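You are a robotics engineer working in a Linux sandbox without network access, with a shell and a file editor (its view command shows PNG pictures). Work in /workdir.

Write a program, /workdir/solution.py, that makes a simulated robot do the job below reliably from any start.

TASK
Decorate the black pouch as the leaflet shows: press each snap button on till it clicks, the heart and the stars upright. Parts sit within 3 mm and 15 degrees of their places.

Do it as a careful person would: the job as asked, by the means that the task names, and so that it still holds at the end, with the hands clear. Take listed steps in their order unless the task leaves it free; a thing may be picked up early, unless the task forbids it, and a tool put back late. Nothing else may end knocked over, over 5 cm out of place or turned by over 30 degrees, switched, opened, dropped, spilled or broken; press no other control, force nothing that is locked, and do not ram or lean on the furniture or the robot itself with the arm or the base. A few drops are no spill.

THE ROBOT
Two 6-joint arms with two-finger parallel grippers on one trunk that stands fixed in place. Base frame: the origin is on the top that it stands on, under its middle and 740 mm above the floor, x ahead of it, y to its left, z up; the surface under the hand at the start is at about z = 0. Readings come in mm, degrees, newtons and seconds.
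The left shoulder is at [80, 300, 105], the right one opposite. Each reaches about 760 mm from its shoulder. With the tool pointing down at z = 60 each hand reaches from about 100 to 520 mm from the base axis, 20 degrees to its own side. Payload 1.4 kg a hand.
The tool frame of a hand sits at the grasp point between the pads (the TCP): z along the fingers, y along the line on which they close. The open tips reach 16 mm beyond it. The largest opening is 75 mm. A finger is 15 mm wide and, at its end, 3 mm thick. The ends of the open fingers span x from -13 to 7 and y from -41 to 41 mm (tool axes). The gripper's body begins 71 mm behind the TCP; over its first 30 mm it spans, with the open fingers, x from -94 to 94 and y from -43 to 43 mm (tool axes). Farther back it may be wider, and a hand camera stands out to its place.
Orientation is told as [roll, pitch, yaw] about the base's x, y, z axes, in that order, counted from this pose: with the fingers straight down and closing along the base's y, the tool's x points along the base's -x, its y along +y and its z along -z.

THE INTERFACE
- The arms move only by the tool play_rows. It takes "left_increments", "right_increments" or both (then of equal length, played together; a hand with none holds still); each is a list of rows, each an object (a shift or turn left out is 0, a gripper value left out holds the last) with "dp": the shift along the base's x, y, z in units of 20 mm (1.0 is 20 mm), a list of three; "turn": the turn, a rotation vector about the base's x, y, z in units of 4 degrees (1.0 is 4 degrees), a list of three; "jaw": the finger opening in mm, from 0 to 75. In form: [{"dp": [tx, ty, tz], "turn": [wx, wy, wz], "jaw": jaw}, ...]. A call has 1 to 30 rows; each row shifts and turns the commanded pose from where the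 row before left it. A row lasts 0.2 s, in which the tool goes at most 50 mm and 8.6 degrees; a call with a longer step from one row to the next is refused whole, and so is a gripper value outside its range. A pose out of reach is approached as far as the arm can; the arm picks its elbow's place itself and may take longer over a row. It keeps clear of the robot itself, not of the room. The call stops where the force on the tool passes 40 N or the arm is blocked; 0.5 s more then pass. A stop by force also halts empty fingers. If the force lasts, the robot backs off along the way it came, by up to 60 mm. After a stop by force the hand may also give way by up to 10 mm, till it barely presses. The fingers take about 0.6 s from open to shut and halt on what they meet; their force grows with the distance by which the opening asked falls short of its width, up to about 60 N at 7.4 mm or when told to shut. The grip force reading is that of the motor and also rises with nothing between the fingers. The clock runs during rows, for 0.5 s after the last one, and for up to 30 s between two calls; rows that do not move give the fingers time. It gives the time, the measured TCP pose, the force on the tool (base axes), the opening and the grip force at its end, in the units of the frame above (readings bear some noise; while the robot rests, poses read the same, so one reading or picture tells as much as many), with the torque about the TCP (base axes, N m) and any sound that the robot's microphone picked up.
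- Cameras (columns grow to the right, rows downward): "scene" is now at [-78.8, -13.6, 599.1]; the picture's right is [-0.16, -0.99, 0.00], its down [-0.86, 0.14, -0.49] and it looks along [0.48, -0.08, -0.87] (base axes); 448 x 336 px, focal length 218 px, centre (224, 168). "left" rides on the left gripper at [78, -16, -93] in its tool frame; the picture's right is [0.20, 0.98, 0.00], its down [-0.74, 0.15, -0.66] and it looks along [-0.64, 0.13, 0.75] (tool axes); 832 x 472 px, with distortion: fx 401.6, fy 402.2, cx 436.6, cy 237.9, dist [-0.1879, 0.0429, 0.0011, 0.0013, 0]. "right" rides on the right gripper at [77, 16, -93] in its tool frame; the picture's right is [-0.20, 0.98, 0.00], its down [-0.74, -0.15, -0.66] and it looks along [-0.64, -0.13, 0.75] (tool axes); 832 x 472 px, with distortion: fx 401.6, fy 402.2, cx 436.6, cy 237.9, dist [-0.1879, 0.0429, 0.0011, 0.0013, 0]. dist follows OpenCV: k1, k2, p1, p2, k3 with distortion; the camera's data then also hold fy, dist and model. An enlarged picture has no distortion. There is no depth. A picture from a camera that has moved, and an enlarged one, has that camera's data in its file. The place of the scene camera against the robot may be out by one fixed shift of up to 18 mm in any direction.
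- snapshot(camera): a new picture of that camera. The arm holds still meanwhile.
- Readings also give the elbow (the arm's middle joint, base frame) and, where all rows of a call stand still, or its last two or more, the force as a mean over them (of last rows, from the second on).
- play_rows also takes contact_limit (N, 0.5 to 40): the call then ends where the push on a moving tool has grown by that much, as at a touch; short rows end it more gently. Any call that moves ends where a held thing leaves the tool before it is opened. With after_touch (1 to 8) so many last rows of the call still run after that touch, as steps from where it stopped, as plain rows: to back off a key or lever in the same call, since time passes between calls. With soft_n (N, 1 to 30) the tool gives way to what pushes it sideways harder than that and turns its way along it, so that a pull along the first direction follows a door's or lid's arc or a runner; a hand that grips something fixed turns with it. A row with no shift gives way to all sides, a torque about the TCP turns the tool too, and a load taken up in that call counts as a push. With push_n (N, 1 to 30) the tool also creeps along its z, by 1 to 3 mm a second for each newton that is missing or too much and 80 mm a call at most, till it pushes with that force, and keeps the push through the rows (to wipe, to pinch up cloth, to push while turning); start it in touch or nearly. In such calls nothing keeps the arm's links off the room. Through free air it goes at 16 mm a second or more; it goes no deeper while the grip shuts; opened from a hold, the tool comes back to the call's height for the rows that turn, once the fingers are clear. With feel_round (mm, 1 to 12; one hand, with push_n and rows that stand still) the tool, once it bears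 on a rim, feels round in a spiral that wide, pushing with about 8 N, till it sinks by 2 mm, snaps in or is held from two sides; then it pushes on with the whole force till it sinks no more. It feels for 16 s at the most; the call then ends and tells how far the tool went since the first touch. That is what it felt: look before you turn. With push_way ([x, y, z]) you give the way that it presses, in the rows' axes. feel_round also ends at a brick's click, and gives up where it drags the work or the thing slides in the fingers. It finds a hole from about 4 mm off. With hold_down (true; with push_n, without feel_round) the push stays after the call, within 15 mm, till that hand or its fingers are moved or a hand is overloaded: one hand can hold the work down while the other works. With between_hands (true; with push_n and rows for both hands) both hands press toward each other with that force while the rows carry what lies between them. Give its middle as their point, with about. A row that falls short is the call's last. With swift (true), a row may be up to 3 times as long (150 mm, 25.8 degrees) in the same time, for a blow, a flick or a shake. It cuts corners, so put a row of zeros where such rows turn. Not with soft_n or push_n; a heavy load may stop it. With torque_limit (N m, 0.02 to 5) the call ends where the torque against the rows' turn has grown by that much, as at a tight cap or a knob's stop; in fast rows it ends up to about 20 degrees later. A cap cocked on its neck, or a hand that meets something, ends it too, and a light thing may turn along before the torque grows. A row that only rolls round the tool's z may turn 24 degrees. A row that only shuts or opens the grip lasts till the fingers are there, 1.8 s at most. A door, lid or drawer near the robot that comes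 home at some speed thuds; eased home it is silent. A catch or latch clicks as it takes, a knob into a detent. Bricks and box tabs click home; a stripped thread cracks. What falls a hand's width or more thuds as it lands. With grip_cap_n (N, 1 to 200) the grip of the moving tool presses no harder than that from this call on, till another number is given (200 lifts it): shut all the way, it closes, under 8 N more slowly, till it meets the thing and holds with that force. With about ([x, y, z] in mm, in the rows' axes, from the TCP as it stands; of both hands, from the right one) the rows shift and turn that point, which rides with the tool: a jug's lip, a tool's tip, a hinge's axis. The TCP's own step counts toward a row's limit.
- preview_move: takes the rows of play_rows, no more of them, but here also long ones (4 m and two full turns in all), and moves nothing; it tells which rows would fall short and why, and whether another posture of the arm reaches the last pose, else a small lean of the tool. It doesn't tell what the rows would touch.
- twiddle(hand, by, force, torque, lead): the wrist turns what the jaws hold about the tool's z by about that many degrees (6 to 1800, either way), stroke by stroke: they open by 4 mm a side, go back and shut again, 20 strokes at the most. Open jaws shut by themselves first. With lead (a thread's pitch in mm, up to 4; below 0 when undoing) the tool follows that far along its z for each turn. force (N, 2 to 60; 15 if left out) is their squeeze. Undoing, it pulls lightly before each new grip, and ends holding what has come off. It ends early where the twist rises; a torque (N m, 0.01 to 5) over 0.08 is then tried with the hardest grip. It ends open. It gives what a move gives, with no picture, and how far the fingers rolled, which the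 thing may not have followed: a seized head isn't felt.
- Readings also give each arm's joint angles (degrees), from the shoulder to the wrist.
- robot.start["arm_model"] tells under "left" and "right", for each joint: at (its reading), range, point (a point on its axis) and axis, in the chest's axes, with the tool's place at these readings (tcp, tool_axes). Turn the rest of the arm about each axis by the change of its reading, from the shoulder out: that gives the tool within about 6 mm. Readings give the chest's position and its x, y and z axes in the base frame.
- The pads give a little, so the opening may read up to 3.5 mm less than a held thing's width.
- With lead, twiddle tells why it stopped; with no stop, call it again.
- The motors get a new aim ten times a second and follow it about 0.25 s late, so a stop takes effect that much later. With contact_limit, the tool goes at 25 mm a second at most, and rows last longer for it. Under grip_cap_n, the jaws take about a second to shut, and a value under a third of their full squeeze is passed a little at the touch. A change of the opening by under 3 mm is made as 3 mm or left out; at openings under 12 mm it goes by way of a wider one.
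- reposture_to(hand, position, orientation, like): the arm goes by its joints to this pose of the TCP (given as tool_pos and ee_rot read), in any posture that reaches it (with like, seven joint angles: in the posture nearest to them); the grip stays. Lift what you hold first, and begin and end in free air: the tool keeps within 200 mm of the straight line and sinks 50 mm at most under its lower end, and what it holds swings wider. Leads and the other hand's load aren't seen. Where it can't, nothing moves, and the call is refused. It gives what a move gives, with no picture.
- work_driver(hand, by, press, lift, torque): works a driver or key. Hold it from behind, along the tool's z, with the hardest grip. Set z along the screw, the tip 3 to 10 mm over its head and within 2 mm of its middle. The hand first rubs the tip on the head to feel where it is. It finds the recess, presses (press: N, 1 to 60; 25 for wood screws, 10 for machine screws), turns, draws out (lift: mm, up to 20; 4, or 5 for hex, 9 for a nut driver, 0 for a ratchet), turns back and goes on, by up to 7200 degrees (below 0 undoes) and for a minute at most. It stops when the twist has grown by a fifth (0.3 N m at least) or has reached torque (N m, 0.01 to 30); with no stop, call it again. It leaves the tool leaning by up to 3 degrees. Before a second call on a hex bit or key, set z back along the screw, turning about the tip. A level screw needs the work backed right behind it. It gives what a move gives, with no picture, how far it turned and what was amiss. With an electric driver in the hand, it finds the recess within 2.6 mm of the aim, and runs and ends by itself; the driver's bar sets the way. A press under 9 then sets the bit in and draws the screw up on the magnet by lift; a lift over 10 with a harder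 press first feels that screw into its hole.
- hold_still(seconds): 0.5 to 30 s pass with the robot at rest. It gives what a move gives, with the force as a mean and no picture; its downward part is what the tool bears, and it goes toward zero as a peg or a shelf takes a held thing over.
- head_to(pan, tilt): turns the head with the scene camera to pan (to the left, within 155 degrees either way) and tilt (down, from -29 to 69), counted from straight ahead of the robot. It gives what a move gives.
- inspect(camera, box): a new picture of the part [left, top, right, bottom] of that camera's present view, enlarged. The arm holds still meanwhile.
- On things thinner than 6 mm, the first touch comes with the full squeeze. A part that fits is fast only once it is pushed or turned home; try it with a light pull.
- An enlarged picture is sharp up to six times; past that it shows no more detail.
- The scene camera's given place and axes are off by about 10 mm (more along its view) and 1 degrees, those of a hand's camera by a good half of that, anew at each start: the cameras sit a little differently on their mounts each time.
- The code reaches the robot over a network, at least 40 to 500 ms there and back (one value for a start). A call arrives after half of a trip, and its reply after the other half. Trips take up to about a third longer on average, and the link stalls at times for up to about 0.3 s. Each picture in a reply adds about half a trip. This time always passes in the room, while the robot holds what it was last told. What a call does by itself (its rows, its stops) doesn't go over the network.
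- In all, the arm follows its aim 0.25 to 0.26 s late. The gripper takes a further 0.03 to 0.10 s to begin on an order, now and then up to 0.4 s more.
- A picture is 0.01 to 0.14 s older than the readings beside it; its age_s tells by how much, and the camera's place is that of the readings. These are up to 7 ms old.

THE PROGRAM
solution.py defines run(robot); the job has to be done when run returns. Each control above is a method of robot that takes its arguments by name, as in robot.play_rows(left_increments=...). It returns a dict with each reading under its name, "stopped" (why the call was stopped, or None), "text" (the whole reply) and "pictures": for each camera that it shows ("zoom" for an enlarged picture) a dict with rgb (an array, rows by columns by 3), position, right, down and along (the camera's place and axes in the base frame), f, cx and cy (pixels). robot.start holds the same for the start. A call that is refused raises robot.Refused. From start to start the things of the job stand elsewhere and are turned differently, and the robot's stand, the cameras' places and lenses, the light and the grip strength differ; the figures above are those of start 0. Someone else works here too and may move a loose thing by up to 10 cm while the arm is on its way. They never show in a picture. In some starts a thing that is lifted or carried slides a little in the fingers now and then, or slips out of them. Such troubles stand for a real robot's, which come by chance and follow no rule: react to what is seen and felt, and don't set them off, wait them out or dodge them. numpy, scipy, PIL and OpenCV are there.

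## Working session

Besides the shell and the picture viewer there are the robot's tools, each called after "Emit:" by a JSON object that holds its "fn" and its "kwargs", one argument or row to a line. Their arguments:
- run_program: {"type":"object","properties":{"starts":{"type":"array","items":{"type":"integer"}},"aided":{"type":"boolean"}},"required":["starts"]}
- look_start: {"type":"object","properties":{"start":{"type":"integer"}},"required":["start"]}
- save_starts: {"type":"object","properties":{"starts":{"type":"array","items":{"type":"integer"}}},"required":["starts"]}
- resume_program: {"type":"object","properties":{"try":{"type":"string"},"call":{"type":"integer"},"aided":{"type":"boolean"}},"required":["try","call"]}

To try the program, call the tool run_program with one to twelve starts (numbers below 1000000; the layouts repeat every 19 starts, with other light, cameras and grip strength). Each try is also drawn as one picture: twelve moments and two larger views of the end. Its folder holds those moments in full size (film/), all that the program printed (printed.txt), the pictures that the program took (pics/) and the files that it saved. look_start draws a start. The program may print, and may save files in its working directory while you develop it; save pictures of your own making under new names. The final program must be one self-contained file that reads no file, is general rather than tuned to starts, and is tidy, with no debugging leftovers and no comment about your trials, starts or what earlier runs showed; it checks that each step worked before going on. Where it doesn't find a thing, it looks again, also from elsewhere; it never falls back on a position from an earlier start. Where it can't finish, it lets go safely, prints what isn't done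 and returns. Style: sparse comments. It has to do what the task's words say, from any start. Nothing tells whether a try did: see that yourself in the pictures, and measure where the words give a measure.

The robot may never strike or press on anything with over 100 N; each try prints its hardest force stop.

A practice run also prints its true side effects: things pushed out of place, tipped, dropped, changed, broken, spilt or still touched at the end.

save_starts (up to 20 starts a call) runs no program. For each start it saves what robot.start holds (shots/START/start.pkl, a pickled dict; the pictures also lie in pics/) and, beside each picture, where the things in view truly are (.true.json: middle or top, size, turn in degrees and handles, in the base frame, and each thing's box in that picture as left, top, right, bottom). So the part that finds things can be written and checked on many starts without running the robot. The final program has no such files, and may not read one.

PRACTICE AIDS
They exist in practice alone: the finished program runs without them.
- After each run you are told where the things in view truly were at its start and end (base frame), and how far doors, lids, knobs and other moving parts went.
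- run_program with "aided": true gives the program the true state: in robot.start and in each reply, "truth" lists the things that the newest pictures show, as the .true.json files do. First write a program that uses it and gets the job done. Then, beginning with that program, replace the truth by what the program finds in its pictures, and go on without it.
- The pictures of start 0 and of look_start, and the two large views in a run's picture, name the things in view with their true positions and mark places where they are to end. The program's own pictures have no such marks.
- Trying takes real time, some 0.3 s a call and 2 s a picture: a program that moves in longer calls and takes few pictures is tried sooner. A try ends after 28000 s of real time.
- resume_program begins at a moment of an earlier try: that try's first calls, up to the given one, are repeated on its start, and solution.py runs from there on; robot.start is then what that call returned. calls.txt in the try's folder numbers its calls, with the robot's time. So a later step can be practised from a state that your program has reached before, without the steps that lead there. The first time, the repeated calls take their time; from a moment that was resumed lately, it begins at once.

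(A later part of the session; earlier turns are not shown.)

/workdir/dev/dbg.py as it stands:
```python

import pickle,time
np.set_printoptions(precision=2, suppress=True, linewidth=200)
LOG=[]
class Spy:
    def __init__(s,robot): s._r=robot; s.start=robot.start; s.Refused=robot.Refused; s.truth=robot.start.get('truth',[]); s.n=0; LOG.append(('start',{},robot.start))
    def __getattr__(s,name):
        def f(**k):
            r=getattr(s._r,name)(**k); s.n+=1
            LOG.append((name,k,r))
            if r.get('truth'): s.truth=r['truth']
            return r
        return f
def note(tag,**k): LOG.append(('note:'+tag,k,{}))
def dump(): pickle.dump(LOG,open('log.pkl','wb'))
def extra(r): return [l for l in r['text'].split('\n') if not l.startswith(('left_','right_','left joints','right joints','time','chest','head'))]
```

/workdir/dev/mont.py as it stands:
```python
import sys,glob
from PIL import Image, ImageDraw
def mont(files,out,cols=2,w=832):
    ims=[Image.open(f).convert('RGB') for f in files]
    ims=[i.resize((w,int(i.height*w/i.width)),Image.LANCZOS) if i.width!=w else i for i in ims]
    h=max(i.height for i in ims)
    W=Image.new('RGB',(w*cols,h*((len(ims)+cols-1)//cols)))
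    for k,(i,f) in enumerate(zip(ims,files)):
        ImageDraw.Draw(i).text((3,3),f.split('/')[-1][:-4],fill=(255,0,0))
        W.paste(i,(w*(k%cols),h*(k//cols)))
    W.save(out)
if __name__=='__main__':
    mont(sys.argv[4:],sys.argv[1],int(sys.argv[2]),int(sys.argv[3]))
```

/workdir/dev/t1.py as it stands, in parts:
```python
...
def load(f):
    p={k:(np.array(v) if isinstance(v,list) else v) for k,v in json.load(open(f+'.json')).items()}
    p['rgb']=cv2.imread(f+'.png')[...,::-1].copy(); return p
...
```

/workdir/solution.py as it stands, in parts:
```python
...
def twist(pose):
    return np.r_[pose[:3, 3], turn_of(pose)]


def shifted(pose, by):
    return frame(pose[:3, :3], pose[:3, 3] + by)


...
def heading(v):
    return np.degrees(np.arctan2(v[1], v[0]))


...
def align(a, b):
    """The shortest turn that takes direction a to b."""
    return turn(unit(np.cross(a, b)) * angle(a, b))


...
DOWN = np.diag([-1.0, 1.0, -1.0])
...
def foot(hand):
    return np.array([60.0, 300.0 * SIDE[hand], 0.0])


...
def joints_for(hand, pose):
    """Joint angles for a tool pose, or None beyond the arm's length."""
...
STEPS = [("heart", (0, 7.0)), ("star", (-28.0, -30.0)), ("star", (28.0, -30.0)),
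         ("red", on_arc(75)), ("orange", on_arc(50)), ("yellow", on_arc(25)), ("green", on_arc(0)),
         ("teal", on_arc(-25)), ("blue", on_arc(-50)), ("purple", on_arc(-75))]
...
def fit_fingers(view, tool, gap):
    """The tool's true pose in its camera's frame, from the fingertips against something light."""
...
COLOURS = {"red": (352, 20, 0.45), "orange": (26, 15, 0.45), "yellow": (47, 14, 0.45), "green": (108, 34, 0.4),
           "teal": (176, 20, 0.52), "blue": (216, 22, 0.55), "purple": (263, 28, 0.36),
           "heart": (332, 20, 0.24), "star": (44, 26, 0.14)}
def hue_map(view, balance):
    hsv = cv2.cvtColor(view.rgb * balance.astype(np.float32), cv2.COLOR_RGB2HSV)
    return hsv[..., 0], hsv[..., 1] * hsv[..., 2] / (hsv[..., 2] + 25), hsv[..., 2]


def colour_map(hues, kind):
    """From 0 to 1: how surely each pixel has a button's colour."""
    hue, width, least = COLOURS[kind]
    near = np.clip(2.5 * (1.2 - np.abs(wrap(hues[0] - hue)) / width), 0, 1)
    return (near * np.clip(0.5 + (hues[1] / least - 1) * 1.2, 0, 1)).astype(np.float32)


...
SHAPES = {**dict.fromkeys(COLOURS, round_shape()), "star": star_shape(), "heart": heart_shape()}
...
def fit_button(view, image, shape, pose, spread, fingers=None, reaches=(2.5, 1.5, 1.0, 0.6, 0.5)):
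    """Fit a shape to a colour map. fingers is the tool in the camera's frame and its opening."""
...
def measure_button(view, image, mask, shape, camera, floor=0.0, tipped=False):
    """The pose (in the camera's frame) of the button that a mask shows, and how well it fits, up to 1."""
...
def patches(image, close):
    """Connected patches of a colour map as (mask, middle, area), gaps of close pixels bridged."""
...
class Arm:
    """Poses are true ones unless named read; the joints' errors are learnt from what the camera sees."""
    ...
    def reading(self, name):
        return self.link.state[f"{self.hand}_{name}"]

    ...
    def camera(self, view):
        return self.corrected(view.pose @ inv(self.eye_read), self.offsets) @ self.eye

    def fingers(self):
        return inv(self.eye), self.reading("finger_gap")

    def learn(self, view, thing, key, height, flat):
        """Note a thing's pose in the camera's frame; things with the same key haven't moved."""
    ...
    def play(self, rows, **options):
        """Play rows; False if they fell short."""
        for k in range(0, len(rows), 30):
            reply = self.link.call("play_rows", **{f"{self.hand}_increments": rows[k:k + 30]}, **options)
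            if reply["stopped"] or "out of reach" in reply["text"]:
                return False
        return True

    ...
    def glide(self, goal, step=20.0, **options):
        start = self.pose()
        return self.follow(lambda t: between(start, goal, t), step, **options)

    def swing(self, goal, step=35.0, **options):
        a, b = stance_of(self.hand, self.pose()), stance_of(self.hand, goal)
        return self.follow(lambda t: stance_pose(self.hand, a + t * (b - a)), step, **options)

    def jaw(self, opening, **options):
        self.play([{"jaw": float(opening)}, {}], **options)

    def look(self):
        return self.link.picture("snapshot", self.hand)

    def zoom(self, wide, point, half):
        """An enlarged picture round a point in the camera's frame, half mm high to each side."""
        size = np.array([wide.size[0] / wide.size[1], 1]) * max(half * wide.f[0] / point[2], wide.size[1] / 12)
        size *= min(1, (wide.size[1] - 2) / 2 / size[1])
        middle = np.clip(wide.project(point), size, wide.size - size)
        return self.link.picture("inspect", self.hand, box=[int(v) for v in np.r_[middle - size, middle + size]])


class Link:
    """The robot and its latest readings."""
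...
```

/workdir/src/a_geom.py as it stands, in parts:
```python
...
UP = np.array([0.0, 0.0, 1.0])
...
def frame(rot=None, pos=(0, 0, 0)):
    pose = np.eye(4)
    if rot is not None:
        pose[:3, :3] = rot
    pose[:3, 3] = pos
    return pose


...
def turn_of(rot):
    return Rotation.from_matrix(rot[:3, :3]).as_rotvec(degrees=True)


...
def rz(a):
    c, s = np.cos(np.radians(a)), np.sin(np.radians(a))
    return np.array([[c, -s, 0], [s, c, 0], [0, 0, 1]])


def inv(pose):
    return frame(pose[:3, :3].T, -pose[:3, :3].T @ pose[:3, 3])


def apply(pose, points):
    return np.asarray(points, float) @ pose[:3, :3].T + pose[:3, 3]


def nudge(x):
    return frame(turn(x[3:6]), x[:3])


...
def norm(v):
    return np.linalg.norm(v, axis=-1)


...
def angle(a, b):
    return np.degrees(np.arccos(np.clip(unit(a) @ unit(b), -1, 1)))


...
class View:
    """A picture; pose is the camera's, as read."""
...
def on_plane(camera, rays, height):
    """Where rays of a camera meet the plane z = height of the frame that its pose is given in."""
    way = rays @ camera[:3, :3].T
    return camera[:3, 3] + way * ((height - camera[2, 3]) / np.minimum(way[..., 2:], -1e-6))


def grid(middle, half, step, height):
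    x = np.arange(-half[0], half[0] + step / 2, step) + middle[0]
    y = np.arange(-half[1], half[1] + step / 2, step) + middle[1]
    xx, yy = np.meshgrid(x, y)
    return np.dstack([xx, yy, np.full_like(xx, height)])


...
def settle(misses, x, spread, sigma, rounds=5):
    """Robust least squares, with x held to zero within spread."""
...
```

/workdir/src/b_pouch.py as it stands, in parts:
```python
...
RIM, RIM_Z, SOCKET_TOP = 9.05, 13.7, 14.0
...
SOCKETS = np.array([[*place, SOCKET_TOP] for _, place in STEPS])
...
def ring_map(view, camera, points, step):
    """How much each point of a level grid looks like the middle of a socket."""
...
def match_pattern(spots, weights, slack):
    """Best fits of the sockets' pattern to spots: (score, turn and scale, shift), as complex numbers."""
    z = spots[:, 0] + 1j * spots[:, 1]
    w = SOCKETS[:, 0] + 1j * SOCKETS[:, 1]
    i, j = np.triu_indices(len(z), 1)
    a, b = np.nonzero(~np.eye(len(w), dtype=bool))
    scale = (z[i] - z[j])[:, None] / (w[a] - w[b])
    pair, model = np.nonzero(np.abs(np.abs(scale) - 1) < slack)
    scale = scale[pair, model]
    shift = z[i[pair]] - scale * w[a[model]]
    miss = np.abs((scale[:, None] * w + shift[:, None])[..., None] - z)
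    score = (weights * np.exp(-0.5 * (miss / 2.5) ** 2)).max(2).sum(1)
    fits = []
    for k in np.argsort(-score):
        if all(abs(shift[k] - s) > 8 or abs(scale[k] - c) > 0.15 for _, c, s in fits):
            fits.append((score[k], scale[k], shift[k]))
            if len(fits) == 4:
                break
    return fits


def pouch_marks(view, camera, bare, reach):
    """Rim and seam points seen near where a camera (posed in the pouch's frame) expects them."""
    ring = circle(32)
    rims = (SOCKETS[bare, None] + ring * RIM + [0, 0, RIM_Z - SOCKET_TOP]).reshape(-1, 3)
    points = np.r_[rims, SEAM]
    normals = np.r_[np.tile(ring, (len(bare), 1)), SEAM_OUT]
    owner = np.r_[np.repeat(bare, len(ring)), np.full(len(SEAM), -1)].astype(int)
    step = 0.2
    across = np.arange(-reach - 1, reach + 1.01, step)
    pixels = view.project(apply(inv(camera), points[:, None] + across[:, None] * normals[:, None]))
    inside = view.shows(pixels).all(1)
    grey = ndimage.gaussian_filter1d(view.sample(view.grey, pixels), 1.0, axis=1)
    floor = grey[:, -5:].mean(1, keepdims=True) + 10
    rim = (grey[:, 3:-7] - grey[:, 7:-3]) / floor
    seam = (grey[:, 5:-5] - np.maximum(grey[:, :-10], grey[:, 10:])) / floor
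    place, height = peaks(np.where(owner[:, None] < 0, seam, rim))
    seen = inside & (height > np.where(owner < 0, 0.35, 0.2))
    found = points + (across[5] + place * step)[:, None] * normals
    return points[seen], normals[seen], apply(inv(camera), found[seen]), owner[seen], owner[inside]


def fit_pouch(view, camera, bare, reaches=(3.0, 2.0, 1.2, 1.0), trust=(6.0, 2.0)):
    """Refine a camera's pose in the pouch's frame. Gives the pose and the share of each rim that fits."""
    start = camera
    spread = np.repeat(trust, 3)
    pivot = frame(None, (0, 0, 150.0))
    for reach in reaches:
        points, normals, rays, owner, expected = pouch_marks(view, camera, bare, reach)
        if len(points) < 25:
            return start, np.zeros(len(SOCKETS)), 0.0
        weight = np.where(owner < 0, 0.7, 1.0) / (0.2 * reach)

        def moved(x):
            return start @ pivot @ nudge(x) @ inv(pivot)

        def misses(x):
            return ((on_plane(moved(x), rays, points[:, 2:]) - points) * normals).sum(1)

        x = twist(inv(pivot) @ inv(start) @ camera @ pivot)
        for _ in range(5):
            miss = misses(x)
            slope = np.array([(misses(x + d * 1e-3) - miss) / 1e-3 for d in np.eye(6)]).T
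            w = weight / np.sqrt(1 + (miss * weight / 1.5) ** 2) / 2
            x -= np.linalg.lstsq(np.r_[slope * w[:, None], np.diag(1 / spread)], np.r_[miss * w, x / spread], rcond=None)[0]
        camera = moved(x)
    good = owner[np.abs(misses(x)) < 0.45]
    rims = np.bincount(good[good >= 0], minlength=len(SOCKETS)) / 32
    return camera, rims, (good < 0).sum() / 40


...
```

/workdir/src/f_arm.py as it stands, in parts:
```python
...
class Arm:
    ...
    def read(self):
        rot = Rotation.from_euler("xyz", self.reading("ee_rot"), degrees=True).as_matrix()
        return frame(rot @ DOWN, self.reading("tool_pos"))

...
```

View /workdir/pics/a.png

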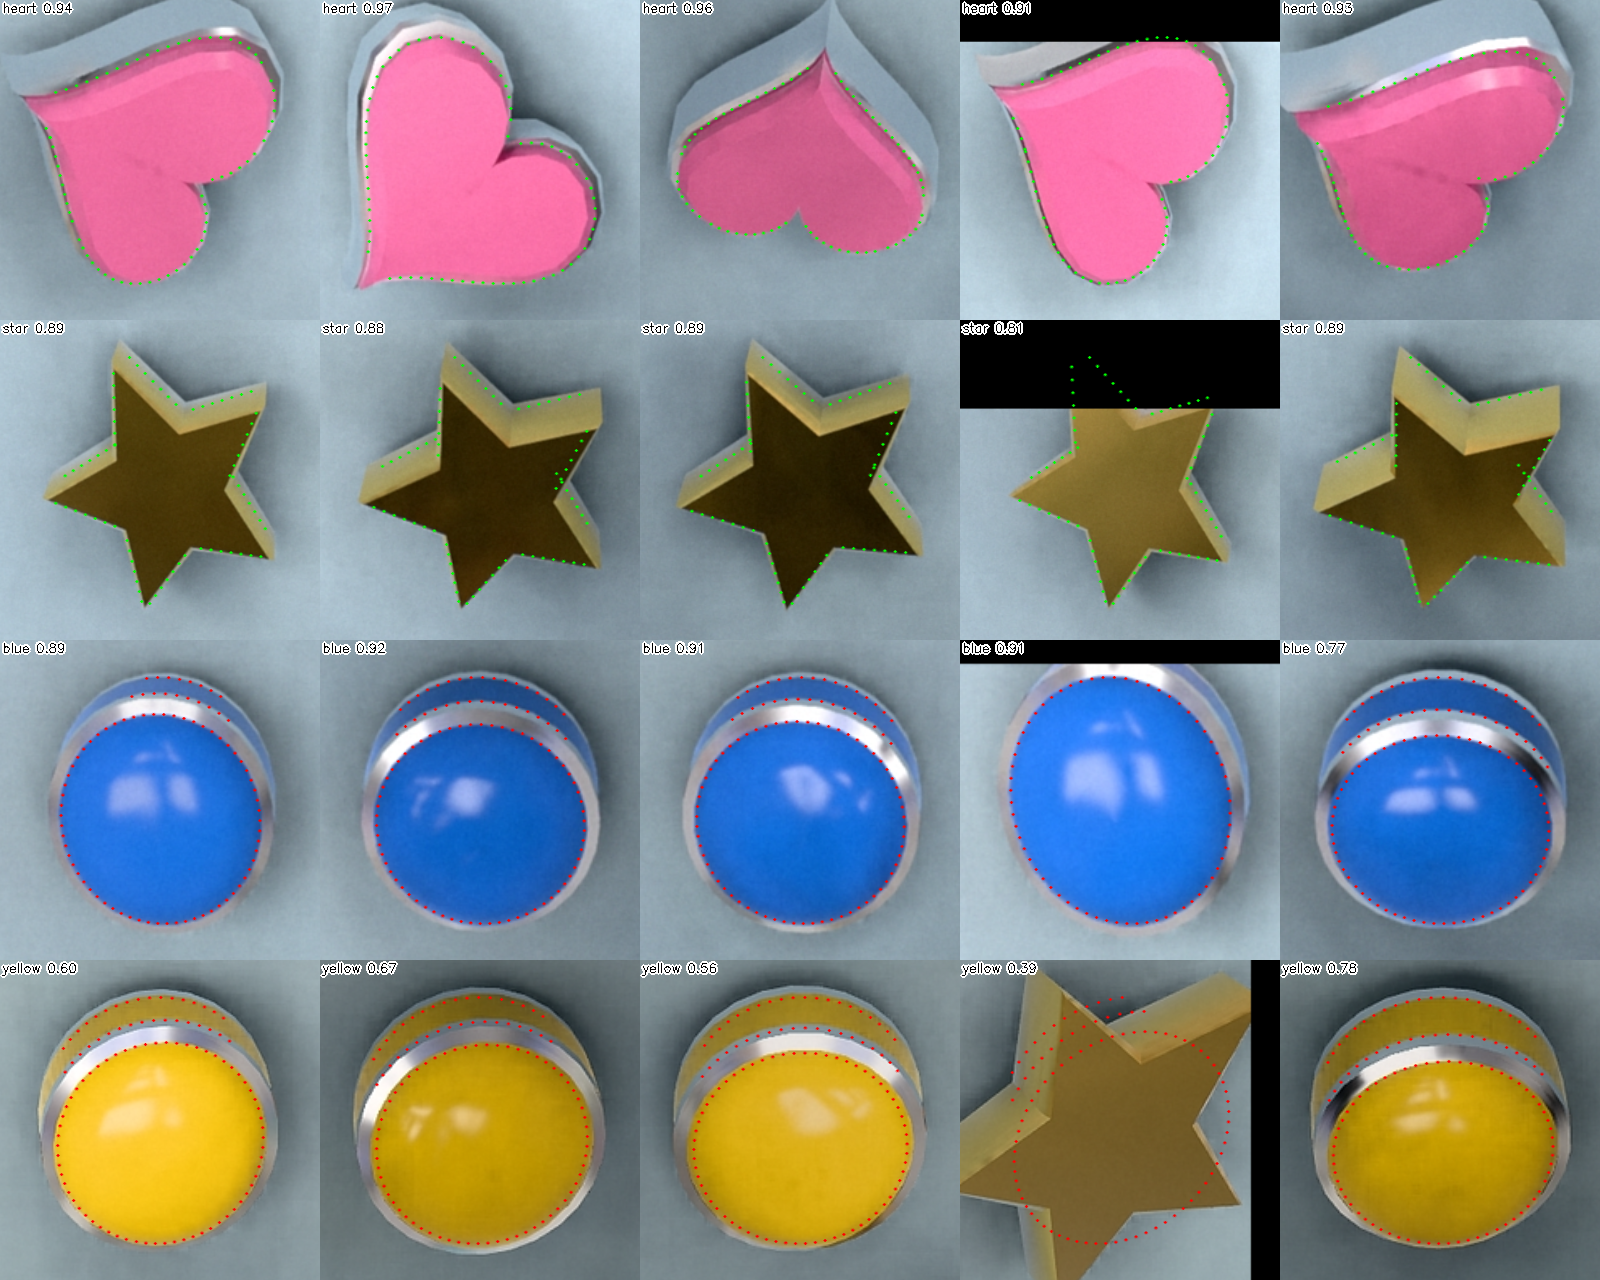

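```bash
cd /workdir && cat dev/t2.py && python3 - <<'E'
import re
s=open('src/b_pouch.py').read()
i=s.index('def fit_pouch')
s=s[:i]+'''def swayed(camera, x):
    pivot = frame(None, (0, 0, 150.0))
    return camera @ pivot @ nudge(x) @ inv(pivot)


def fit_pouch(view, camera, bare, reaches=(3.0, 2.0, 1.2, 1.0), spread=(6, 6, 6, 2, 2, 2)):
    """Refine a camera's pose in the pouch's frame. Gives a quality, the pose and the share of each rim that fits."""
    x = np.zeros(6)
    for reach in reaches:
        points, normals, rays, owner = pouch_marks(view, swayed(camera, x), bare, reach)
        if len(points) < 25:
            return 0.0, camera, np.zeros(len(SOCKETS))

        def misses(x):
            return ((on_plane(swayed(camera, x), rays, points[:, 2:]) - points) * normals).sum(1)

        x = settle(misses, x, spread, 0.3 * reach, 4)
    good = owner[np.abs(misses(x)) < 0.45]
    rims = np.bincount(good[good >= 0], minlength=len(SOCKETS)) / 32
    return np.maximum(rims - 0.25, 0).sum() + (good < 0).sum() / 40, swayed(camera, x), rims


def search_pouch(view, camera, middle, half, bare, slack=0.12):
    """Look for the pouch in a part of the table; gives what fit_pouch gives."""
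    points = grid(middle, half, 1.0, SOCKET_TOP)
    rings = ring_map(view, camera, points, 1.0)
    top = (rings == ndimage.maximum_filter(rings, 15)) & (rings > 0.12)
    order = np.argsort(-rings[top])[:26]
    spots, weights = points[top][order], rings[top][order]
    best = 0.0, camera, np.zeros(len(SOCKETS))
    if len(spots) < 2:
        return best
    rays = apply(inv(camera), spots)
    for _, scale, shift in match_pattern(spots, weights, slack):
        guess = inv(frame(rz(np.degrees(np.angle(scale))), (shift.real, shift.imag, 0))) @ camera
        guess[:3, 3] = (guess[:3, 3] - UP * SOCKET_TOP) / abs(scale) + UP * SOCKET_TOP
        x = np.zeros(6)
        for reach in (7, 7, 5):
            apart = norm(on_plane(swayed(guess, x), rays, SOCKET_TOP) - SOCKETS[bare, None])
            near = apart.min(1) < reach
            pairs = rays[apart.argmin(1)[near]], SOCKETS[bare][near]
            x = settle(lambda x: (on_plane(swayed(guess, x), pairs[0], SOCKET_TOP) - pairs[1])[:, :2].ravel(),
                       x, (15, 15, 15, 4, 4, 4), 1.0, 3)
        fit = fit_pouch(view, swayed(guess, x), bare, (3.0, 3.0, 2.0, 1.2, 1.0), (12, 12, 12, 4, 4, 4))
        best = max(best, fit, key=lambda fit: fit[0])
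    return best
'''
s=s.replace("owner[seen], owner[inside]","owner[seen]").replace("(miss / 2.5)","(miss / 3.5)")
open('src/b_pouch.py','w').write(s)
E
cat > dev/t2.py <<'E'
exec(open('dev/lib.py').read())
for run in ('runs/008_start5','runs/008_start10'):
    L=pickle.load(open(run+'/log.pkl','rb'))
    print(type(L),len(L),L[0][0] if isinstance(L[0],tuple) else L[0].keys())
    break
E
python3 dev/t2.py; cat dev/base.py
```

```text
import pickle,glob,sys,time
for f in sorted(glob.glob('src/[a-w]_*.py')): exec(open(f).read())
np.set_printoptions(precision=2, suppress=True, linewidth=200)
def read_q(r,h):
    a=r[h+'_joint angles']; s=SIDE[h]
    return np.array([-s*a[0],a[1],a[3],a[4],s*(a[5]-90),s*a[6]])
def read_pose(r,h): return frame(Rotation.from_euler('xyz',r[h+'_ee_rot'],degrees=True).as_matrix()@DOWN,r[h+'_tool_pos'])
if __name__=='__main__':
  out=[]
  for run in sys.argv[1:]:
    L=pickle.load(open(run+'/log.pkl','rb'))
    for t,r in L:
        if 'time' in r: last=r
        if t!='view': continue
        h=list(r['pictures'])[0]; v=View(r['pictures'][h])
        tp=[t for t in r['truth'] if t['name']=='leather pouch'][0]
        P=frame(rz(tp['yaw']),[*tp['centre'][:2],0])
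        t0=time.time()
        fits=search_pouch(v,v.pose,P[:2,3],(150,150),np.arange(10))
        q,cam,rims=fits[0]
        T=read_pose(last,h); X=inv(T)@v.pose
        Tt=P@cam@inv(X)
        print(h[0],'q',np.round([f[0] for f in fits[:2]],1),'n',(rims>.4).sum(),'fk',np.abs(twist(inv(T)@tool_at(h,read_q(last,h)))).max().round(1),'ik',np.abs(joints_for(h,T)-read_q(last,h)).max().round(1),'dp',Tt[:3,3]-T[:3,3],'dr',turn_of(Tt@inv(T)),'dq',joints_for(h,Tt)-joints_for(h,T),round(time.time()-t0,1))
        out.append(dict(run=run,h=h,T=T,X=X,cam=cam,P=P,rims=rims,pic=r['pictures'][h],q=read_q(last,h)))
  pickle.dump(out,open('dev/views.pkl','wb'))
<class 'list'> 52 mv
import numpy as np, pickle, time, cv2
from scipy.spatial.transform import Rotation as Rot
np.set_printoptions(precision=2, suppress=True, linewidth=200)
DOWN=np.diag([-1.,1,-1])
def rpy(a): return Rot.from_euler('xyz',a,degrees=True).as_matrix()@DOWN
class Bot:
    def __init__(s,robot):
        s.r=robot; s.last=robot.start; s.log=[]
        s.cmd={h:s.pose(h) for h in('left','right')}
    def pose(s,h): return np.array(s.last[h+'_tool_pos'],float), rpy(s.last[h+'_ee_rot'])
    def rec(s,tag,r):
        s.log.append((tag,r))
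        if 'left_tool_pos' in r: s.last=r
        return r
    def show(s,h,tag=''):
        r=s.last
        print(tag,'t',r['time'],'cmd',s.cmd[h][0],'pos',r[h+'_tool_pos'],'rot',r[h+'_ee_rot'],'F',r[h+'_wrist_force'],'gap',r[h+'_finger_gap'],r[h+'_gripper_force'],'stop',r['stopped'],list(r.get('pictures',{})))
    def move(s,h,p,R=None,jaw=None,step=25,still=0,tag='',**kw):
        p0,R0=s.cmd[h]; p=np.array(p,float); R=R0 if R is None else R
        w=Rot.from_matrix(R@R0.T).as_rotvec(degrees=True)
        n=int(max(1,np.ceil(np.linalg.norm(p-p0)/step),np.ceil(np.linalg.norm(w)/8)))
        rows=[{'dp':list((p-p0)/n/20),'turn':list(w/n/4)} for _ in range(n)]+[{} for _ in range(still)]
        if jaw is not None: rows[0]['jaw']=jaw
        for i in range(0,len(rows),30):
            s.rec(tag,s.r.play_rows(**{h+'_increments':rows[i:i+30]},**kw))
        s.cmd[h]=(p,R); s.show(h,tag); return s.last
    def save(s): pickle.dump(s.log,open('log.pkl','wb'))
def proj(p,P):
    d=np.atleast_2d(P)-p['position']; x=d@p['right']/(d@p['along']); y=d@p['down']/(d@p['along'])
    if 'dist' in p:
        k1,k2,p1,p2,k3=p['dist']; r2=x*x+y*y; g=1+k1*r2+k2*r2*r2
        x,y=x*g+2*p1*x*y+p2*(r2+2*x*x), y*g+p1*(r2+2*y*y)+2*p2*x*y
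    return np.c_[p['cx']+p['f']*x,p['cy']+p.get('fy',p['f'])*y]
def look(b,cam,P,w,tag=''):
    p=b.rec(tag+' snap',b.r.snapshot(camera=cam))['pictures'][cam]
    u,v=proj(p,P)[0]; H,W=p['rgb'].shape[:2]; hh=w*H/W
    u=np.clip(u,w,W-w); v=np.clip(v,hh,H-hh)
    return b.rec(tag,b.r.inspect(camera=cam,box=[int(u-w),int(v-hh),int(u+w),int(v+hh)]))['pictures']['zoom']
```

```bash
cd /workdir && cat > dev/t2.py <<'E'
exec(open('dev/lib.py').read())
for o in pickle.load(open('dev/views.pkl','rb')):
    v=View(o['pic']); t0=time.time()
    q,cam,rims=search_pouch(v,v.pose,o['P'][:2,3],(150,150),np.arange(10))
    Tt=o['P']@cam@inv(o['X']); T=o['T']
    print(o['h'][0],'q %.1f'%q,(rims>.4).sum(),(Tt[:3,3]-T[:3,3]).round(0),turn_of(Tt@inv(T)).round(1),round(time.time()-t0,1))
E
python3 dev/t2.py
```

```text
r q 5.2 6 [ -1.  12. -12.] [ 1.3 -2.3 -0.5] 0.1
r q 6.3 8 [ -2.  13. -12.] [ 1.  -2.4 -0.3] 0.1
r q 4.9 7 [  6.  10. -10.] [ 0.6 -3.3 -0.3] 0.1
r q 9.1 10 [  4.  12. -11.] [ 1.  -2.8 -0.6] 0.1
r q 5.2 7 [ -4.   9. -12.] [ 1.  -2.  -0.5] 0.1
r q 3.4 5 [-3.  8. -6.] [-2.4 -0.1 -1.1] 0.1
r q 7.3 10 [ -1.  12. -11.] [ 1.1 -2.3 -0.3] 0.1
r q 7.3 10 [ -0.  11. -11.] [ 1.1 -2.3 -0.4] 0.1
r q 6.9 8 [  5.  11. -11.] [ 0.9 -3.1 -0.3] 0.1
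r q 4.5 8 [ -4.   8. -11.] [ 0.8 -1.9 -0.6] 0.1
r q 6.3 8 [ -2.  13. -11.] [ 1.1 -2.4 -0.2] 0.1
r q 7.0 8 [ -0.  11. -11.] [ 1.1 -2.5 -0.5] 0.1
l q 5.9 9 [ 4. -4. -0.] [ 1.2 -2.2 -1. ] 0.1
l q 5.9 8 [ 3. -5. -0.] [ 1.1 -2.1 -1.2] 0.1
l q 4.6 8 [ 3. -1.  1.] [ 0.6 -2.2 -0.8] 0.1
l q 5.4 9 [ 2. -4.  1.] [ 0.8 -2.5 -1.1] 0.1
l q 5.6 7 [ 5. -5.  0.] [ 1.5 -2.1 -1.3] 0.1
l q 2.1 2 [ 6. -2. -1.] [ 0.6 -1.4 -0.8] 0.1
l q 6.0 8 [ 4. -3. -0.] [ 1.1 -2.1 -1. ] 0.1
l q 5.3 8 [ 3. -4.  0.] [ 1.2 -2.1 -1.2] 0.1
l q 6.2 10 [ 3. -2.  1.] [ 0.9 -2.2 -0.9] 0.1
l q 3.2 5 [ 5. -4. -0.] [ 1.5 -2.8 -1.5] 0.1
l q 6.2 9 [ 4. -4. -0.] [ 1.1 -2.2 -1. ] 0.1
l q 6.6 8 [ 3. -5.  0.] [ 1.2 -2.3 -1.1] 0.1
r q 5.4 6 [-4. -7.  0.] [-0.8 -1.3  3.2] 0.1
r q 3.9 5 [-4. -9.  3.] [0.2 0.2 3.4] 0.1
r q 3.9 5 [-6. -0.  2.] [-0.5 -0.3  3.7] 0.1
r q 5.7 8 [-6. -5.  1.] [-0.7 -1.   3.3] 0.1
r q 7.6 10 [-1. -9.  0.] [-0.4 -1.8  3.3] 0.1
r q 7.8 9 [ 2. -8.  1.] [ 0.3 -2.   3.3] 0.1
r q 7.7 10 [-5. -7.  1.] [-0.7 -1.5  3.6] 0.1
r q 7.6 10 [-5. -8.  1.] [-0.8 -1.5  3.4] 0.1
r q 4.8 7 [-7. -2.  1.] [-0.7 -0.6  3.7] 0.1
r q 7.6 9 [ 1. -9.  1.] [-0.  -2.   3.4] 0.1
r q 5.7 7 [-5. -7.  1.] [-0.7 -1.5  3.7] 0.1
r q 5.7 7 [-4. -8.  1.] [-0.7 -1.4  3.4] 0.1
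l q 5.9 9 [-7. 17. -8.] [4.  3.5 0.5] 0.1
l q 6.3 7 [-9. 16. -3.] [4.1 3.8 0.3] 0.1
l q 6.5 8 [12. 27. -6.] [5.  2.6 0.6] 0.1
l q 6.8 8 [ 0. 24. -4.] [4.6 3.1 0.3] 0.1
l q 4.9 7 [-12.   5.  -5.] [3.1 4.4 0. ] 0.1
l q 0.7 1 [-34. -69.  10.] [ 11.7   5.9 -73.5] 0.1
l q 5.8 8 [-8. 18. -3.] [4.1 3.7 0.6] 0.1
l q 5.0 8 [-10.  16.  -3.] [3.8 3.8 0.4] 0.1
l q 0.7 2 [32. 36. -7.] [  1.2   0.1 -20.8] 0.1
l q 0.5 2 [-83. -27.  -2.] [  0.8  -4.  -25.6] 0.1
l q 6.3 9 [-8. 17. -4.] [3.9 3.8 0.5] 0.1
l q 6.1 10 [-9. 16. -4.] [4.  3.8 0.3] 0.1
```

```bash
cd /workdir
cat > dev/e6.py <<'E'
def home_in(arm, goal, near=0.3, tries=5):
    for k in range(tries):
        here=arm.pose()
        if norm(here[:3,3]-goal[:3,3])<near and norm(turn_of(goal@inv(here)))<0.5: break
        arm.glide(goal,rest=1)
    print(' home',k,arm.pose()[:3,3]-goal[:3,3],turn_of(goal@inv(arm.pose())))
def see(arm,P,kinds):
    w=arm.look(); z=arm.zoom(w,apply(inv(arm.camera(w)),P),28); hues=hue_map(z,arm.balance); best=None
    for kind in kinds:
        im=colour_map(hues,kind)
        for m,c,a in patches(im,25):
            if best is None or a>best[0]: best=(a,kind,im,m)
            break
    a,kind,im,m=best
    pose,q=measure_button(z,im,m,SHAPES[kind],arm.camera(z))
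    note('fit',kind=kind,pose=pose,q=q,balance=arm.balance,cam=arm.camera(z),h=arm.hand,fingers=None)
    return kind,z,pose,q
def run(robot):
    robot=Spy(robot); link=Link(robot)
    T=robot.truth; h='right'
    def near(name,p): return np.array(min([t for t in T if t['name'].startswith(name)],key=lambda t:norm(np.array(t['centre'][:2])-p))['centre'])
    def st(tag): print(tag,link.state['time'],'z',arm.pose()[:3,3],'F',arm.reading('wrist_force'),'gap',arm.reading('finger_gap'),extra(link.state))
    try:
        arm=Arm(link,h)
        c=near('leather',[0,0]); az=heading(c-foot(h))
        arm.swing(frame(rz(az)@DOWN,c*[1,1,0]+[0,0,80]+rz(az)[:,0]*20))
        w=arm.look()
        bare=list(range(10))
        q,cam,rims=search_pouch(w,arm.camera(w),c[:2],(150,150),bare); arm.learn(w,inv(cam),'pouch',0,True); pouch=arm.camera(w)@inv(cam)
        print('pouch',q,twist(pouch))
        for name,p in (('round',(209,-152)),('heart',(423,-228))):
            P=near(name,p); az=heading(P-foot(h)); R=rz(az)@DOWN
            arm.swing(frame(R,P*[1,1,0]+[0,0,60]-R[:,0]*10),jaw=75)
            if name=='round':
                w=arm.look(); z=arm.zoom(w,inv(arm.eye)[:3,3]+inv(arm.eye)[:3,2]*8,32)
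                tool,q=fit_fingers(z,inv(arm.eye_read),arm.reading('finger_gap')); print(h,'fingers',q,twist(arm.eye_read@tool)); arm.eye=inv(tool)
                arm.sights=[(s[0],arm.eye@inv(arm.eye_read)@s[1],*s[2:]) for s in arm.sights]
            kinds=list(COLOURS)[:7] if name=='round' else [name]
            kind,z,pose,q=see(arm,P,kinds); arm.learn(z,pose,name,0,False); B=arm.camera(z)@pose
            print(kind,q,twist(B),arm.offsets)
            if name=='round': G=frame(R,B[:3,3]+UP*20+R[:,0]*-1)
            else:
                opts=[B@frame(rz(a)@DOWN,(0,3,20)) for a in (90,-90)]
                G=min(opts,key=lambda g:abs(joints_for(h,g)[5])); print('q',joints_for(h,G))
            rel=inv(B)@G
            arm.glide(G@frame(None,(0,0,-22)),jaw=45)
            kind,z,pose,q=see(arm,B[:3,3]+UP*8,[kind]); arm.learn(z,pose,name,0,False); B2=arm.camera(z)@pose
            print(kind,q,twist(B2),arm.offsets)
            G=shifted(G,B2[:3,3]-B[:3,3])
            arm.glide(G@frame(None,(0,0,-2)),step=8); home_in(arm,G,.6); st('down')
            arm.jaw(0); st('shut')
            arm.glide(shifted(arm.pose(),UP*35)); st('lift')
            held=inv(rel); w=arm.look(); z=arm.zoom(w,apply(inv(arm.eye)@held,(0,0,8)),25); im=colour_map(hue_map(z,arm.balance),kind)
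            pose,q=fit_button(z,im,SHAPES[kind],inv(arm.eye)@held,[3,3,3,6,6,6],arm.fingers()); note('fit',kind=kind,pose=pose,q=q,balance=arm.balance,cam=arm.camera(z),h=h,fingers=arm.fingers())
            print('held',q,twist(inv(held)@arm.eye@pose)); held=arm.eye@pose
            k=[s[0] for s in STEPS].index(kind); S=frame(None,SOCKETS[k]-[0,0,0])
            if name=='round':
                az=heading(apply(pouch,SOCKETS[k])-foot(h)); R=rz(az)@DOWN; R=align(R@held[:3,2],UP)@R
                S[:3,:3]=pouch[:3,:3].T@R@held[:3,:3]
            arm.swing(shifted(pouch@S@inv(held),UP*35))
            for up in (12,4,2):
                w=arm.look(); q,cam,rims=fit_pouch(w,inv(pouch)@arm.camera(w),bare)
                if q<3: q,cam,rims=search_pouch(w,arm.camera(w),pouch[:2,3],(130,130),bare)
                new=arm.camera(w)@inv(cam); print('pouch',round(q,1),twist(inv(pouch)@new)); arm.learn(w,inv(cam),'pouch',0,True); pouch=arm.camera(w)@inv(cam)
                home_in(arm,shifted(pouch@S@inv(held),UP*up))
            w=arm.look(); q,cam,rims=fit_pouch(w,inv(pouch)@arm.camera(w),bare); print('rel',twist(inv(S)@cam@inv(arm.eye)@held)); arm.zoom(w,apply(inv(arm.eye)@held,(0,0,4)),22)
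            st('hover')
            arm.play([{'dp':[0,0,-.05]}]*8,contact_limit=6); st('touch')
            w=arm.look(); q,cam,rims=fit_pouch(w,inv(pouch)@arm.camera(w),bare); print('rel',twist(inv(S)@cam@inv(arm.eye)@held)); arm.zoom(w,apply(inv(arm.eye)@held,(0,0,4)),22)
            arm.play([{}]*10,push_n=25,push_way=[0,0,-1]); st('push')
            w=arm.look(); q,cam,rims=fit_pouch(w,inv(pouch)@arm.camera(w),bare); print('rel',twist(inv(S)@cam@inv(arm.eye)@held)); arm.zoom(w,apply(inv(arm.eye)@held,(0,0,4)),22)
            arm.jaw(arm.reading('finger_gap')+10); st('open')
            arm.glide(shifted(arm.pose(),UP*30)); bare.remove(k)
            w=arm.look(); q,cam,rims=fit_pouch(w,inv(pouch)@arm.camera(w),bare); z=arm.zoom(w,apply(inv(cam),SOCKETS[k]),22)
            pose,q=fit_button(z,colour_map(hue_map(z,arm.balance),kind),SHAPES[kind],inv(cam)@shifted(S,-UP*3),[3,3,3,6,6,6]); print('seated',q,twist(inv(S)@cam@pose))
    finally: dump()
E
cat src/[a-w]_*.py dev/dbg.py dev/e6.py > solution.py
```

```text
(no output)
```

Emit:
{"fn": "run_program", "kwargs": {
  "starts": [5],
  "aided": true
}}

```text
start 5: the program ran to its end; ended at 81 s after 90 calls; force stops 1, the hardest at 40 N; side effects: none; picture: runs/011_start5/film.png
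truly, at the start (base frame, mm): leather pouch middle [305.0, -40.0, 7.0], turned -90.0 degrees; round snap button middle [180.0, 17.0, 8.0], turned 18.0 degrees; star snap button middle [411.0, -7.0, 6.0], turned 50.0 degrees; round snap button middle [411.0, -58.0, 8.0], turned 132.0 degrees; round snap button middle [210.0, 279.0, 8.0], turned 152.0 degrees; round snap button middle [81.0, 111.0, 8.0], turned 132.0 degrees; round snap button middle [416.0, -150.0, 8.0], turned 22.0 degrees; round snap button middle [209.0, -152.0, 8.0], turned 116.0 degrees; heart snap button middle [423.0, -228.0, 7.0], turned 61.0 degrees; star snap button middle [83.0, -134.0, 6.0], turned 127.0 degrees; round snap button middle [161.0, -33.0, 8.0], turned -36.0 degrees; spare snap button middle [318.0, -260.0, 17.0], turned -90.0 degrees; spare snap button middle [318.0, 224.0, 17.0], turned -90.0 degrees; button board middle [295.0, -260.0, 6.0], turned -90.0 degrees; button board middle [295.0, 180.0, 6.0], turned -90.0 degrees; leaflet middle [567.0, -14.0, 133.0], turned -90.0 degrees
truly, at the end (base frame, mm): leather pouch middle [305.0, -40.0, 7.0], turned -90.0 degrees; round snap button middle [180.0, 17.0, 8.0], turned 18.0 degrees; round snap button middle [210.0, 279.0, 8.0], turned 152.0 degrees; round snap button middle [81.0, 111.0, 8.0], turned 132.0 degrees; round snap button middle [313.0, -110.0, 22.0], turned 95.0 degrees; heart snap button middle [296.0, -37.0, 21.0], turned -103.0 degrees; star snap button middle [83.0, -134.0, 6.0], turned 127.0 degrees; round snap button middle [161.0, -33.0, 8.0], turned -36.0 degrees; spare snap button middle [318.0, 224.0, 17.0], turned -90.0 degrees; button board middle [295.0, 180.0, 6.0], turned -90.0 degrees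; spare snap button middle [318.0, -260.0, 17.0], turned -90.0 degrees; button board middle [295.0, -260.0, 6.0], turned -90.0 degrees; leaflet middle [567.0, -14.0, 133.0], turned -90.0 degrees
 [-0.77 -0.41 -0.23 -0.01 -0.04  0.11]
 home 4 [ 0.41  0.06 -0.71] [-0.03  0.07  0.07]
rel [ 0.5  -0.83  1.1   0.02  0.09 -0.1 ]
hover 31.5 z [336.66 -92.83  39.79] F [0.3, 1.0, -0.4] gap 19.7 []
touch 34.1 z [335.82 -93.46  33.58] F [0.5, -0.7, -0.7] gap 19.7 []
rel [-0.28 -1.68 -4.69  0.09 -0.01 -0.1 ]
push 37.1 z [336.18 -92.79  29.42] F [0.1, 3.9, 20.4] gap 18.5 []
rel [-0.19 -1.33 -7.72  0.46 -1.16  0.52]
open 38.3 z [335.52 -95.61  31.75] F [-1.0, -2.4, 0.5] gap 24.5 ['stops so far: 1, the hardest at 40 N', 'stopped in row 1 (right hand): the force on the tool passed its limit at 40 N (the readings are from after the stop); the commanded pose is now the measured one']
seated 0.10091743119266056 [ 0.73 -0.41 -5.78 -2.58  0.18  0.83]
heart 0.9570464948205252 [ 444.23 -232.83   -3.84  -16.3    -5.33   61.27] [-0.04  2.43 -3.27 -2.21 -1.52  0.76]
q [ 12.36  26.41  96.42  47.27 -13.05 -39.52]
heart 0.9296236692250557 [ 444.49 -226.25   -1.03  -17.1    -7.54   60.38] [ 0.01  2.35 -3.2  -2.25 -1.51  0.79]
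 home 1 [-0.03 -0.17 -0.16] [ 0.19  0.06 -0.01]
down 47.9 z [ 437.67 -221.38   17.18] F [-4.2, -1.1, 0.6] gap 45.1 ['stops so far: 1, the hardest at 40 N']
shut 49.1 z [ 437.48 -221.07   16.68] F [2.9, 0.1, 1.1] gap 26.4 ['stops so far: 1, the hardest at 40 N']
lift 50.3 z [ 436.6  -221.22   45.36] F [0.1, -0.1, -0.4] gap 26.4 ['stops so far: 1, the hardest at 40 N']
held 0.8571428571428571 [ 1.09 -1.28 -0.97 -0.63 -6.49 -2.9 ]
pouch 4.7 [-2.63  4.92  3.39  1.28  0.45  0.12]
 home 4 [  5.2  -14.95  15.  ] [ 1.14 -1.15 18.93]
pouch 5.6 [-1.25  0.15  0.76  0.16  0.13 -0.04]
 home 4 [-3.37 -4.11 17.34] [ 1.04 -0.15 16.25]
pouch 6.7 [-0.72 -0.34  0.57  0.1   0.08 -0.04]
 home 4 [-8.43  1.25 15.16] [ 1.14  0.28 14.54]
rel [ -0.85  -7.1   17.11   0.41  -1.42 -14.43]
hover 72.5 z [318.29 -41.7   53.72] F [-3.0, -2.7, -0.4] gap 26.4 ['right hand out of reach, approached as far as the arm can: row 1 (row 1: joint 6 at its end (1 is at the shoulder); short by 9.0 mm and 7.0 degrees)', 'stops so far: 1, the hardest at 40 N']
touch 75.0 z [316.83 -39.75  48.42] F [0.2, -0.5, 0.9] gap 26.4 ['stops so far: 1, the hardest at 40 N']
rel [ -1.47  -7.34  11.87   0.38  -1.41 -14.31]
push 78.0 z [316.91 -40.3   33.26] F [-5.6, -2.4, 21.8] gap 26.4 ['stops so far: 1, the hardest at 40 N']
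rel [ -1.35  -6.97  -2.33   2.5   -1.01 -14.38]
open 79.6 z [317.79 -38.23  28.97] F [-4.7, -0.9, 16.9] gap 36.5 ['stops so far: 1, the hardest at 40 N']
seated 0.0 [-0. -0. -3.  0.  0.  0.]
```

```bash
cd /workdir && head -c 2500 runs/011_start5/printed.txt; ls runs/011_start5/pics | grep png | tr '\n' ' '; python3 dev/mont.py pics/a.png 3 600 $(ls runs/011_start5/pics/*zoom*.png)
```

```text
pouch 7.03125 [317.5  -42.66   1.19  -0.24   0.1  -89.47]
right fingers 0.7021276595744681 [-0.77 -5.99 -6.42  0.56 -0.34 -0.02]
blue 0.9057649667405765 [ 229.78 -148.22   -1.4     1.75   -3.31   -2.02] [-0.    1.89 -2.48 -2.08 -1.44 -0.01]
blue 0.9114688128772636 [ 231.94 -146.51   -0.63    1.92   -3.2    -0.04] [-0.    2.22 -3.05 -1.89 -1.45  0.27]
 home 1 [ 0.05  0.34 -0.02] [0.05 0.01 0.14]
down 10.8 z [ 232.7  -145.46   19.34] F [0.0, 0.6, 1.3] gap 45.1 []
shut 12.0 z [ 232.94 -145.92   18.92] F [-1.0, -0.6, 1.2] gap 19.7 []
lift 13.2 z [ 232.43 -146.61   50.94] F [-0.5, 0.7, -0.6] gap 19.7 []
held 0.05747126436781609 [ 3.08  2.97 -4.82  8.83 11.25  5.83]
pouch 9.0 [-3.06  1.65  0.07 -0.12 -0.34 -0.15]
 home 4 [ 0.53 -0.06 -0.41] [-0.09  0.07 -0.13]
pouch 7.4 [-1.03 -0.06  0.15  0.    0.11  0.09]
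 home 4 [ 0.11  0.24 -0.58] [0.   0.06 0.15]
pouch 6.8 [-0.77 -0.41 -0.23 -0.01 -0.04  0.11]
 home 4 [ 0.41  0.06 -0.71] [-0.03  0.07  0.07]
rel [ 0.5  -0.83  1.1   0.02  0.09 -0.1 ]
hover 31.5 z [336.66 -92.83  39.79] F [0.3, 1.0, -0.4] gap 19.7 []
touch 34.1 z [335.82 -93.46  33.58] F [0.5, -0.7, -0.7] gap 19.7 []
rel [-0.28 -1.68 -4.69  0.09 -0.01 -0.1 ]
push 37.1 z [336.18 -92.79  29.42] F [0.1, 3.9, 20.4] gap 18.5 []
rel [-0.19 -1.33 -7.72  0.46 -1.16  0.52]
open 38.3 z [335.52 -95.61  31.75] F [-1.0, -2.4, 0.5] gap 24.5 ['stops so far: 1, the hardest at 40 N', 'stopped in row 1 (right hand): the force on the tool passed its limit at 40 N (the readings are from after the stop); the commanded pose is now the measured one']
seated 0.10091743119266056 [ 0.73 -0.41 -5.78 -2.58  0.18  0.83]
heart 0.9570464948205252 [ 444.23 -232.83   -3.84  -16.3    -5.33   61.27] [-0.04  2.43 -3.27 -2.21 -1.52  0.76]
q [ 12.36  26.41  96.42  47.27 -13.05 -39.52]
heart 0.9296236692250557 [ 444.49 -226.25   -1.03  -17.1    -7.54   60.38] [ 0.01  2.35 -3.2  -2.25 -1.51  0.79]
 home 1 [-0.03 -0.17 -0.16] [ 0.19  0.06 -0.01]
down 47.9 z [ 437.67 -221.38   17.18] F [-4.2, -1.1, 0.6] gap 45.1 ['stops so far: 1, the hardest at 40 N']
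shut 49.1 z [ 437.48 -221.07   16.68] F [2.9, 0.1, 1.1] gap 26.4 ['stops so far: 1, the hardest at 40 N']
lift 50.3 z [ 436.6  -221.22   45.36] F [0.1, -0.1, -0.4] gap 26.4 ['stops so far: 1, the hardest at 40 N']
held 0.8571428571428571 [ 1.09 -1.28 -0.97 -0.63 -6.49 -2.9 ]
pouch 4.7 [-2.63  4.92  3.39  1.28  0.45  0.12]
 home 4 [  5.2  -14.95  15.  ] [ 1.14 -1.15 18.93]
pouch 5.6 [-1.25  0.15  0.76  0.16  0.13 -0.04]
 home 4 [-3.37 -4.11 17.34] [ 1.04000_left.png 000_right.png 000_scene.png 002_right.png 005_right.png 006_zoom.png 007_right.png 008_zoom.png 010_right.png 011_zoom.png 017_right.png 018_zoom.png 020_right.png 027_right.png 034_right.png 041_right.png 042_zoom.png 045_right.png 046_zoom.png 048_right.png 049_zoom.png 053_right.png 054_zoom.png 056_right.png 057_zoom.png 060_right.png 061_zoom.png 067_right.png 068_zoom.png 071_right.png 078_right.png 085_right.png 091_right.png 093_zoom.png 095_right.png 096_zoom.png 099_right.png 100_zoom.png 103_right.png 104_zoom.png 
```

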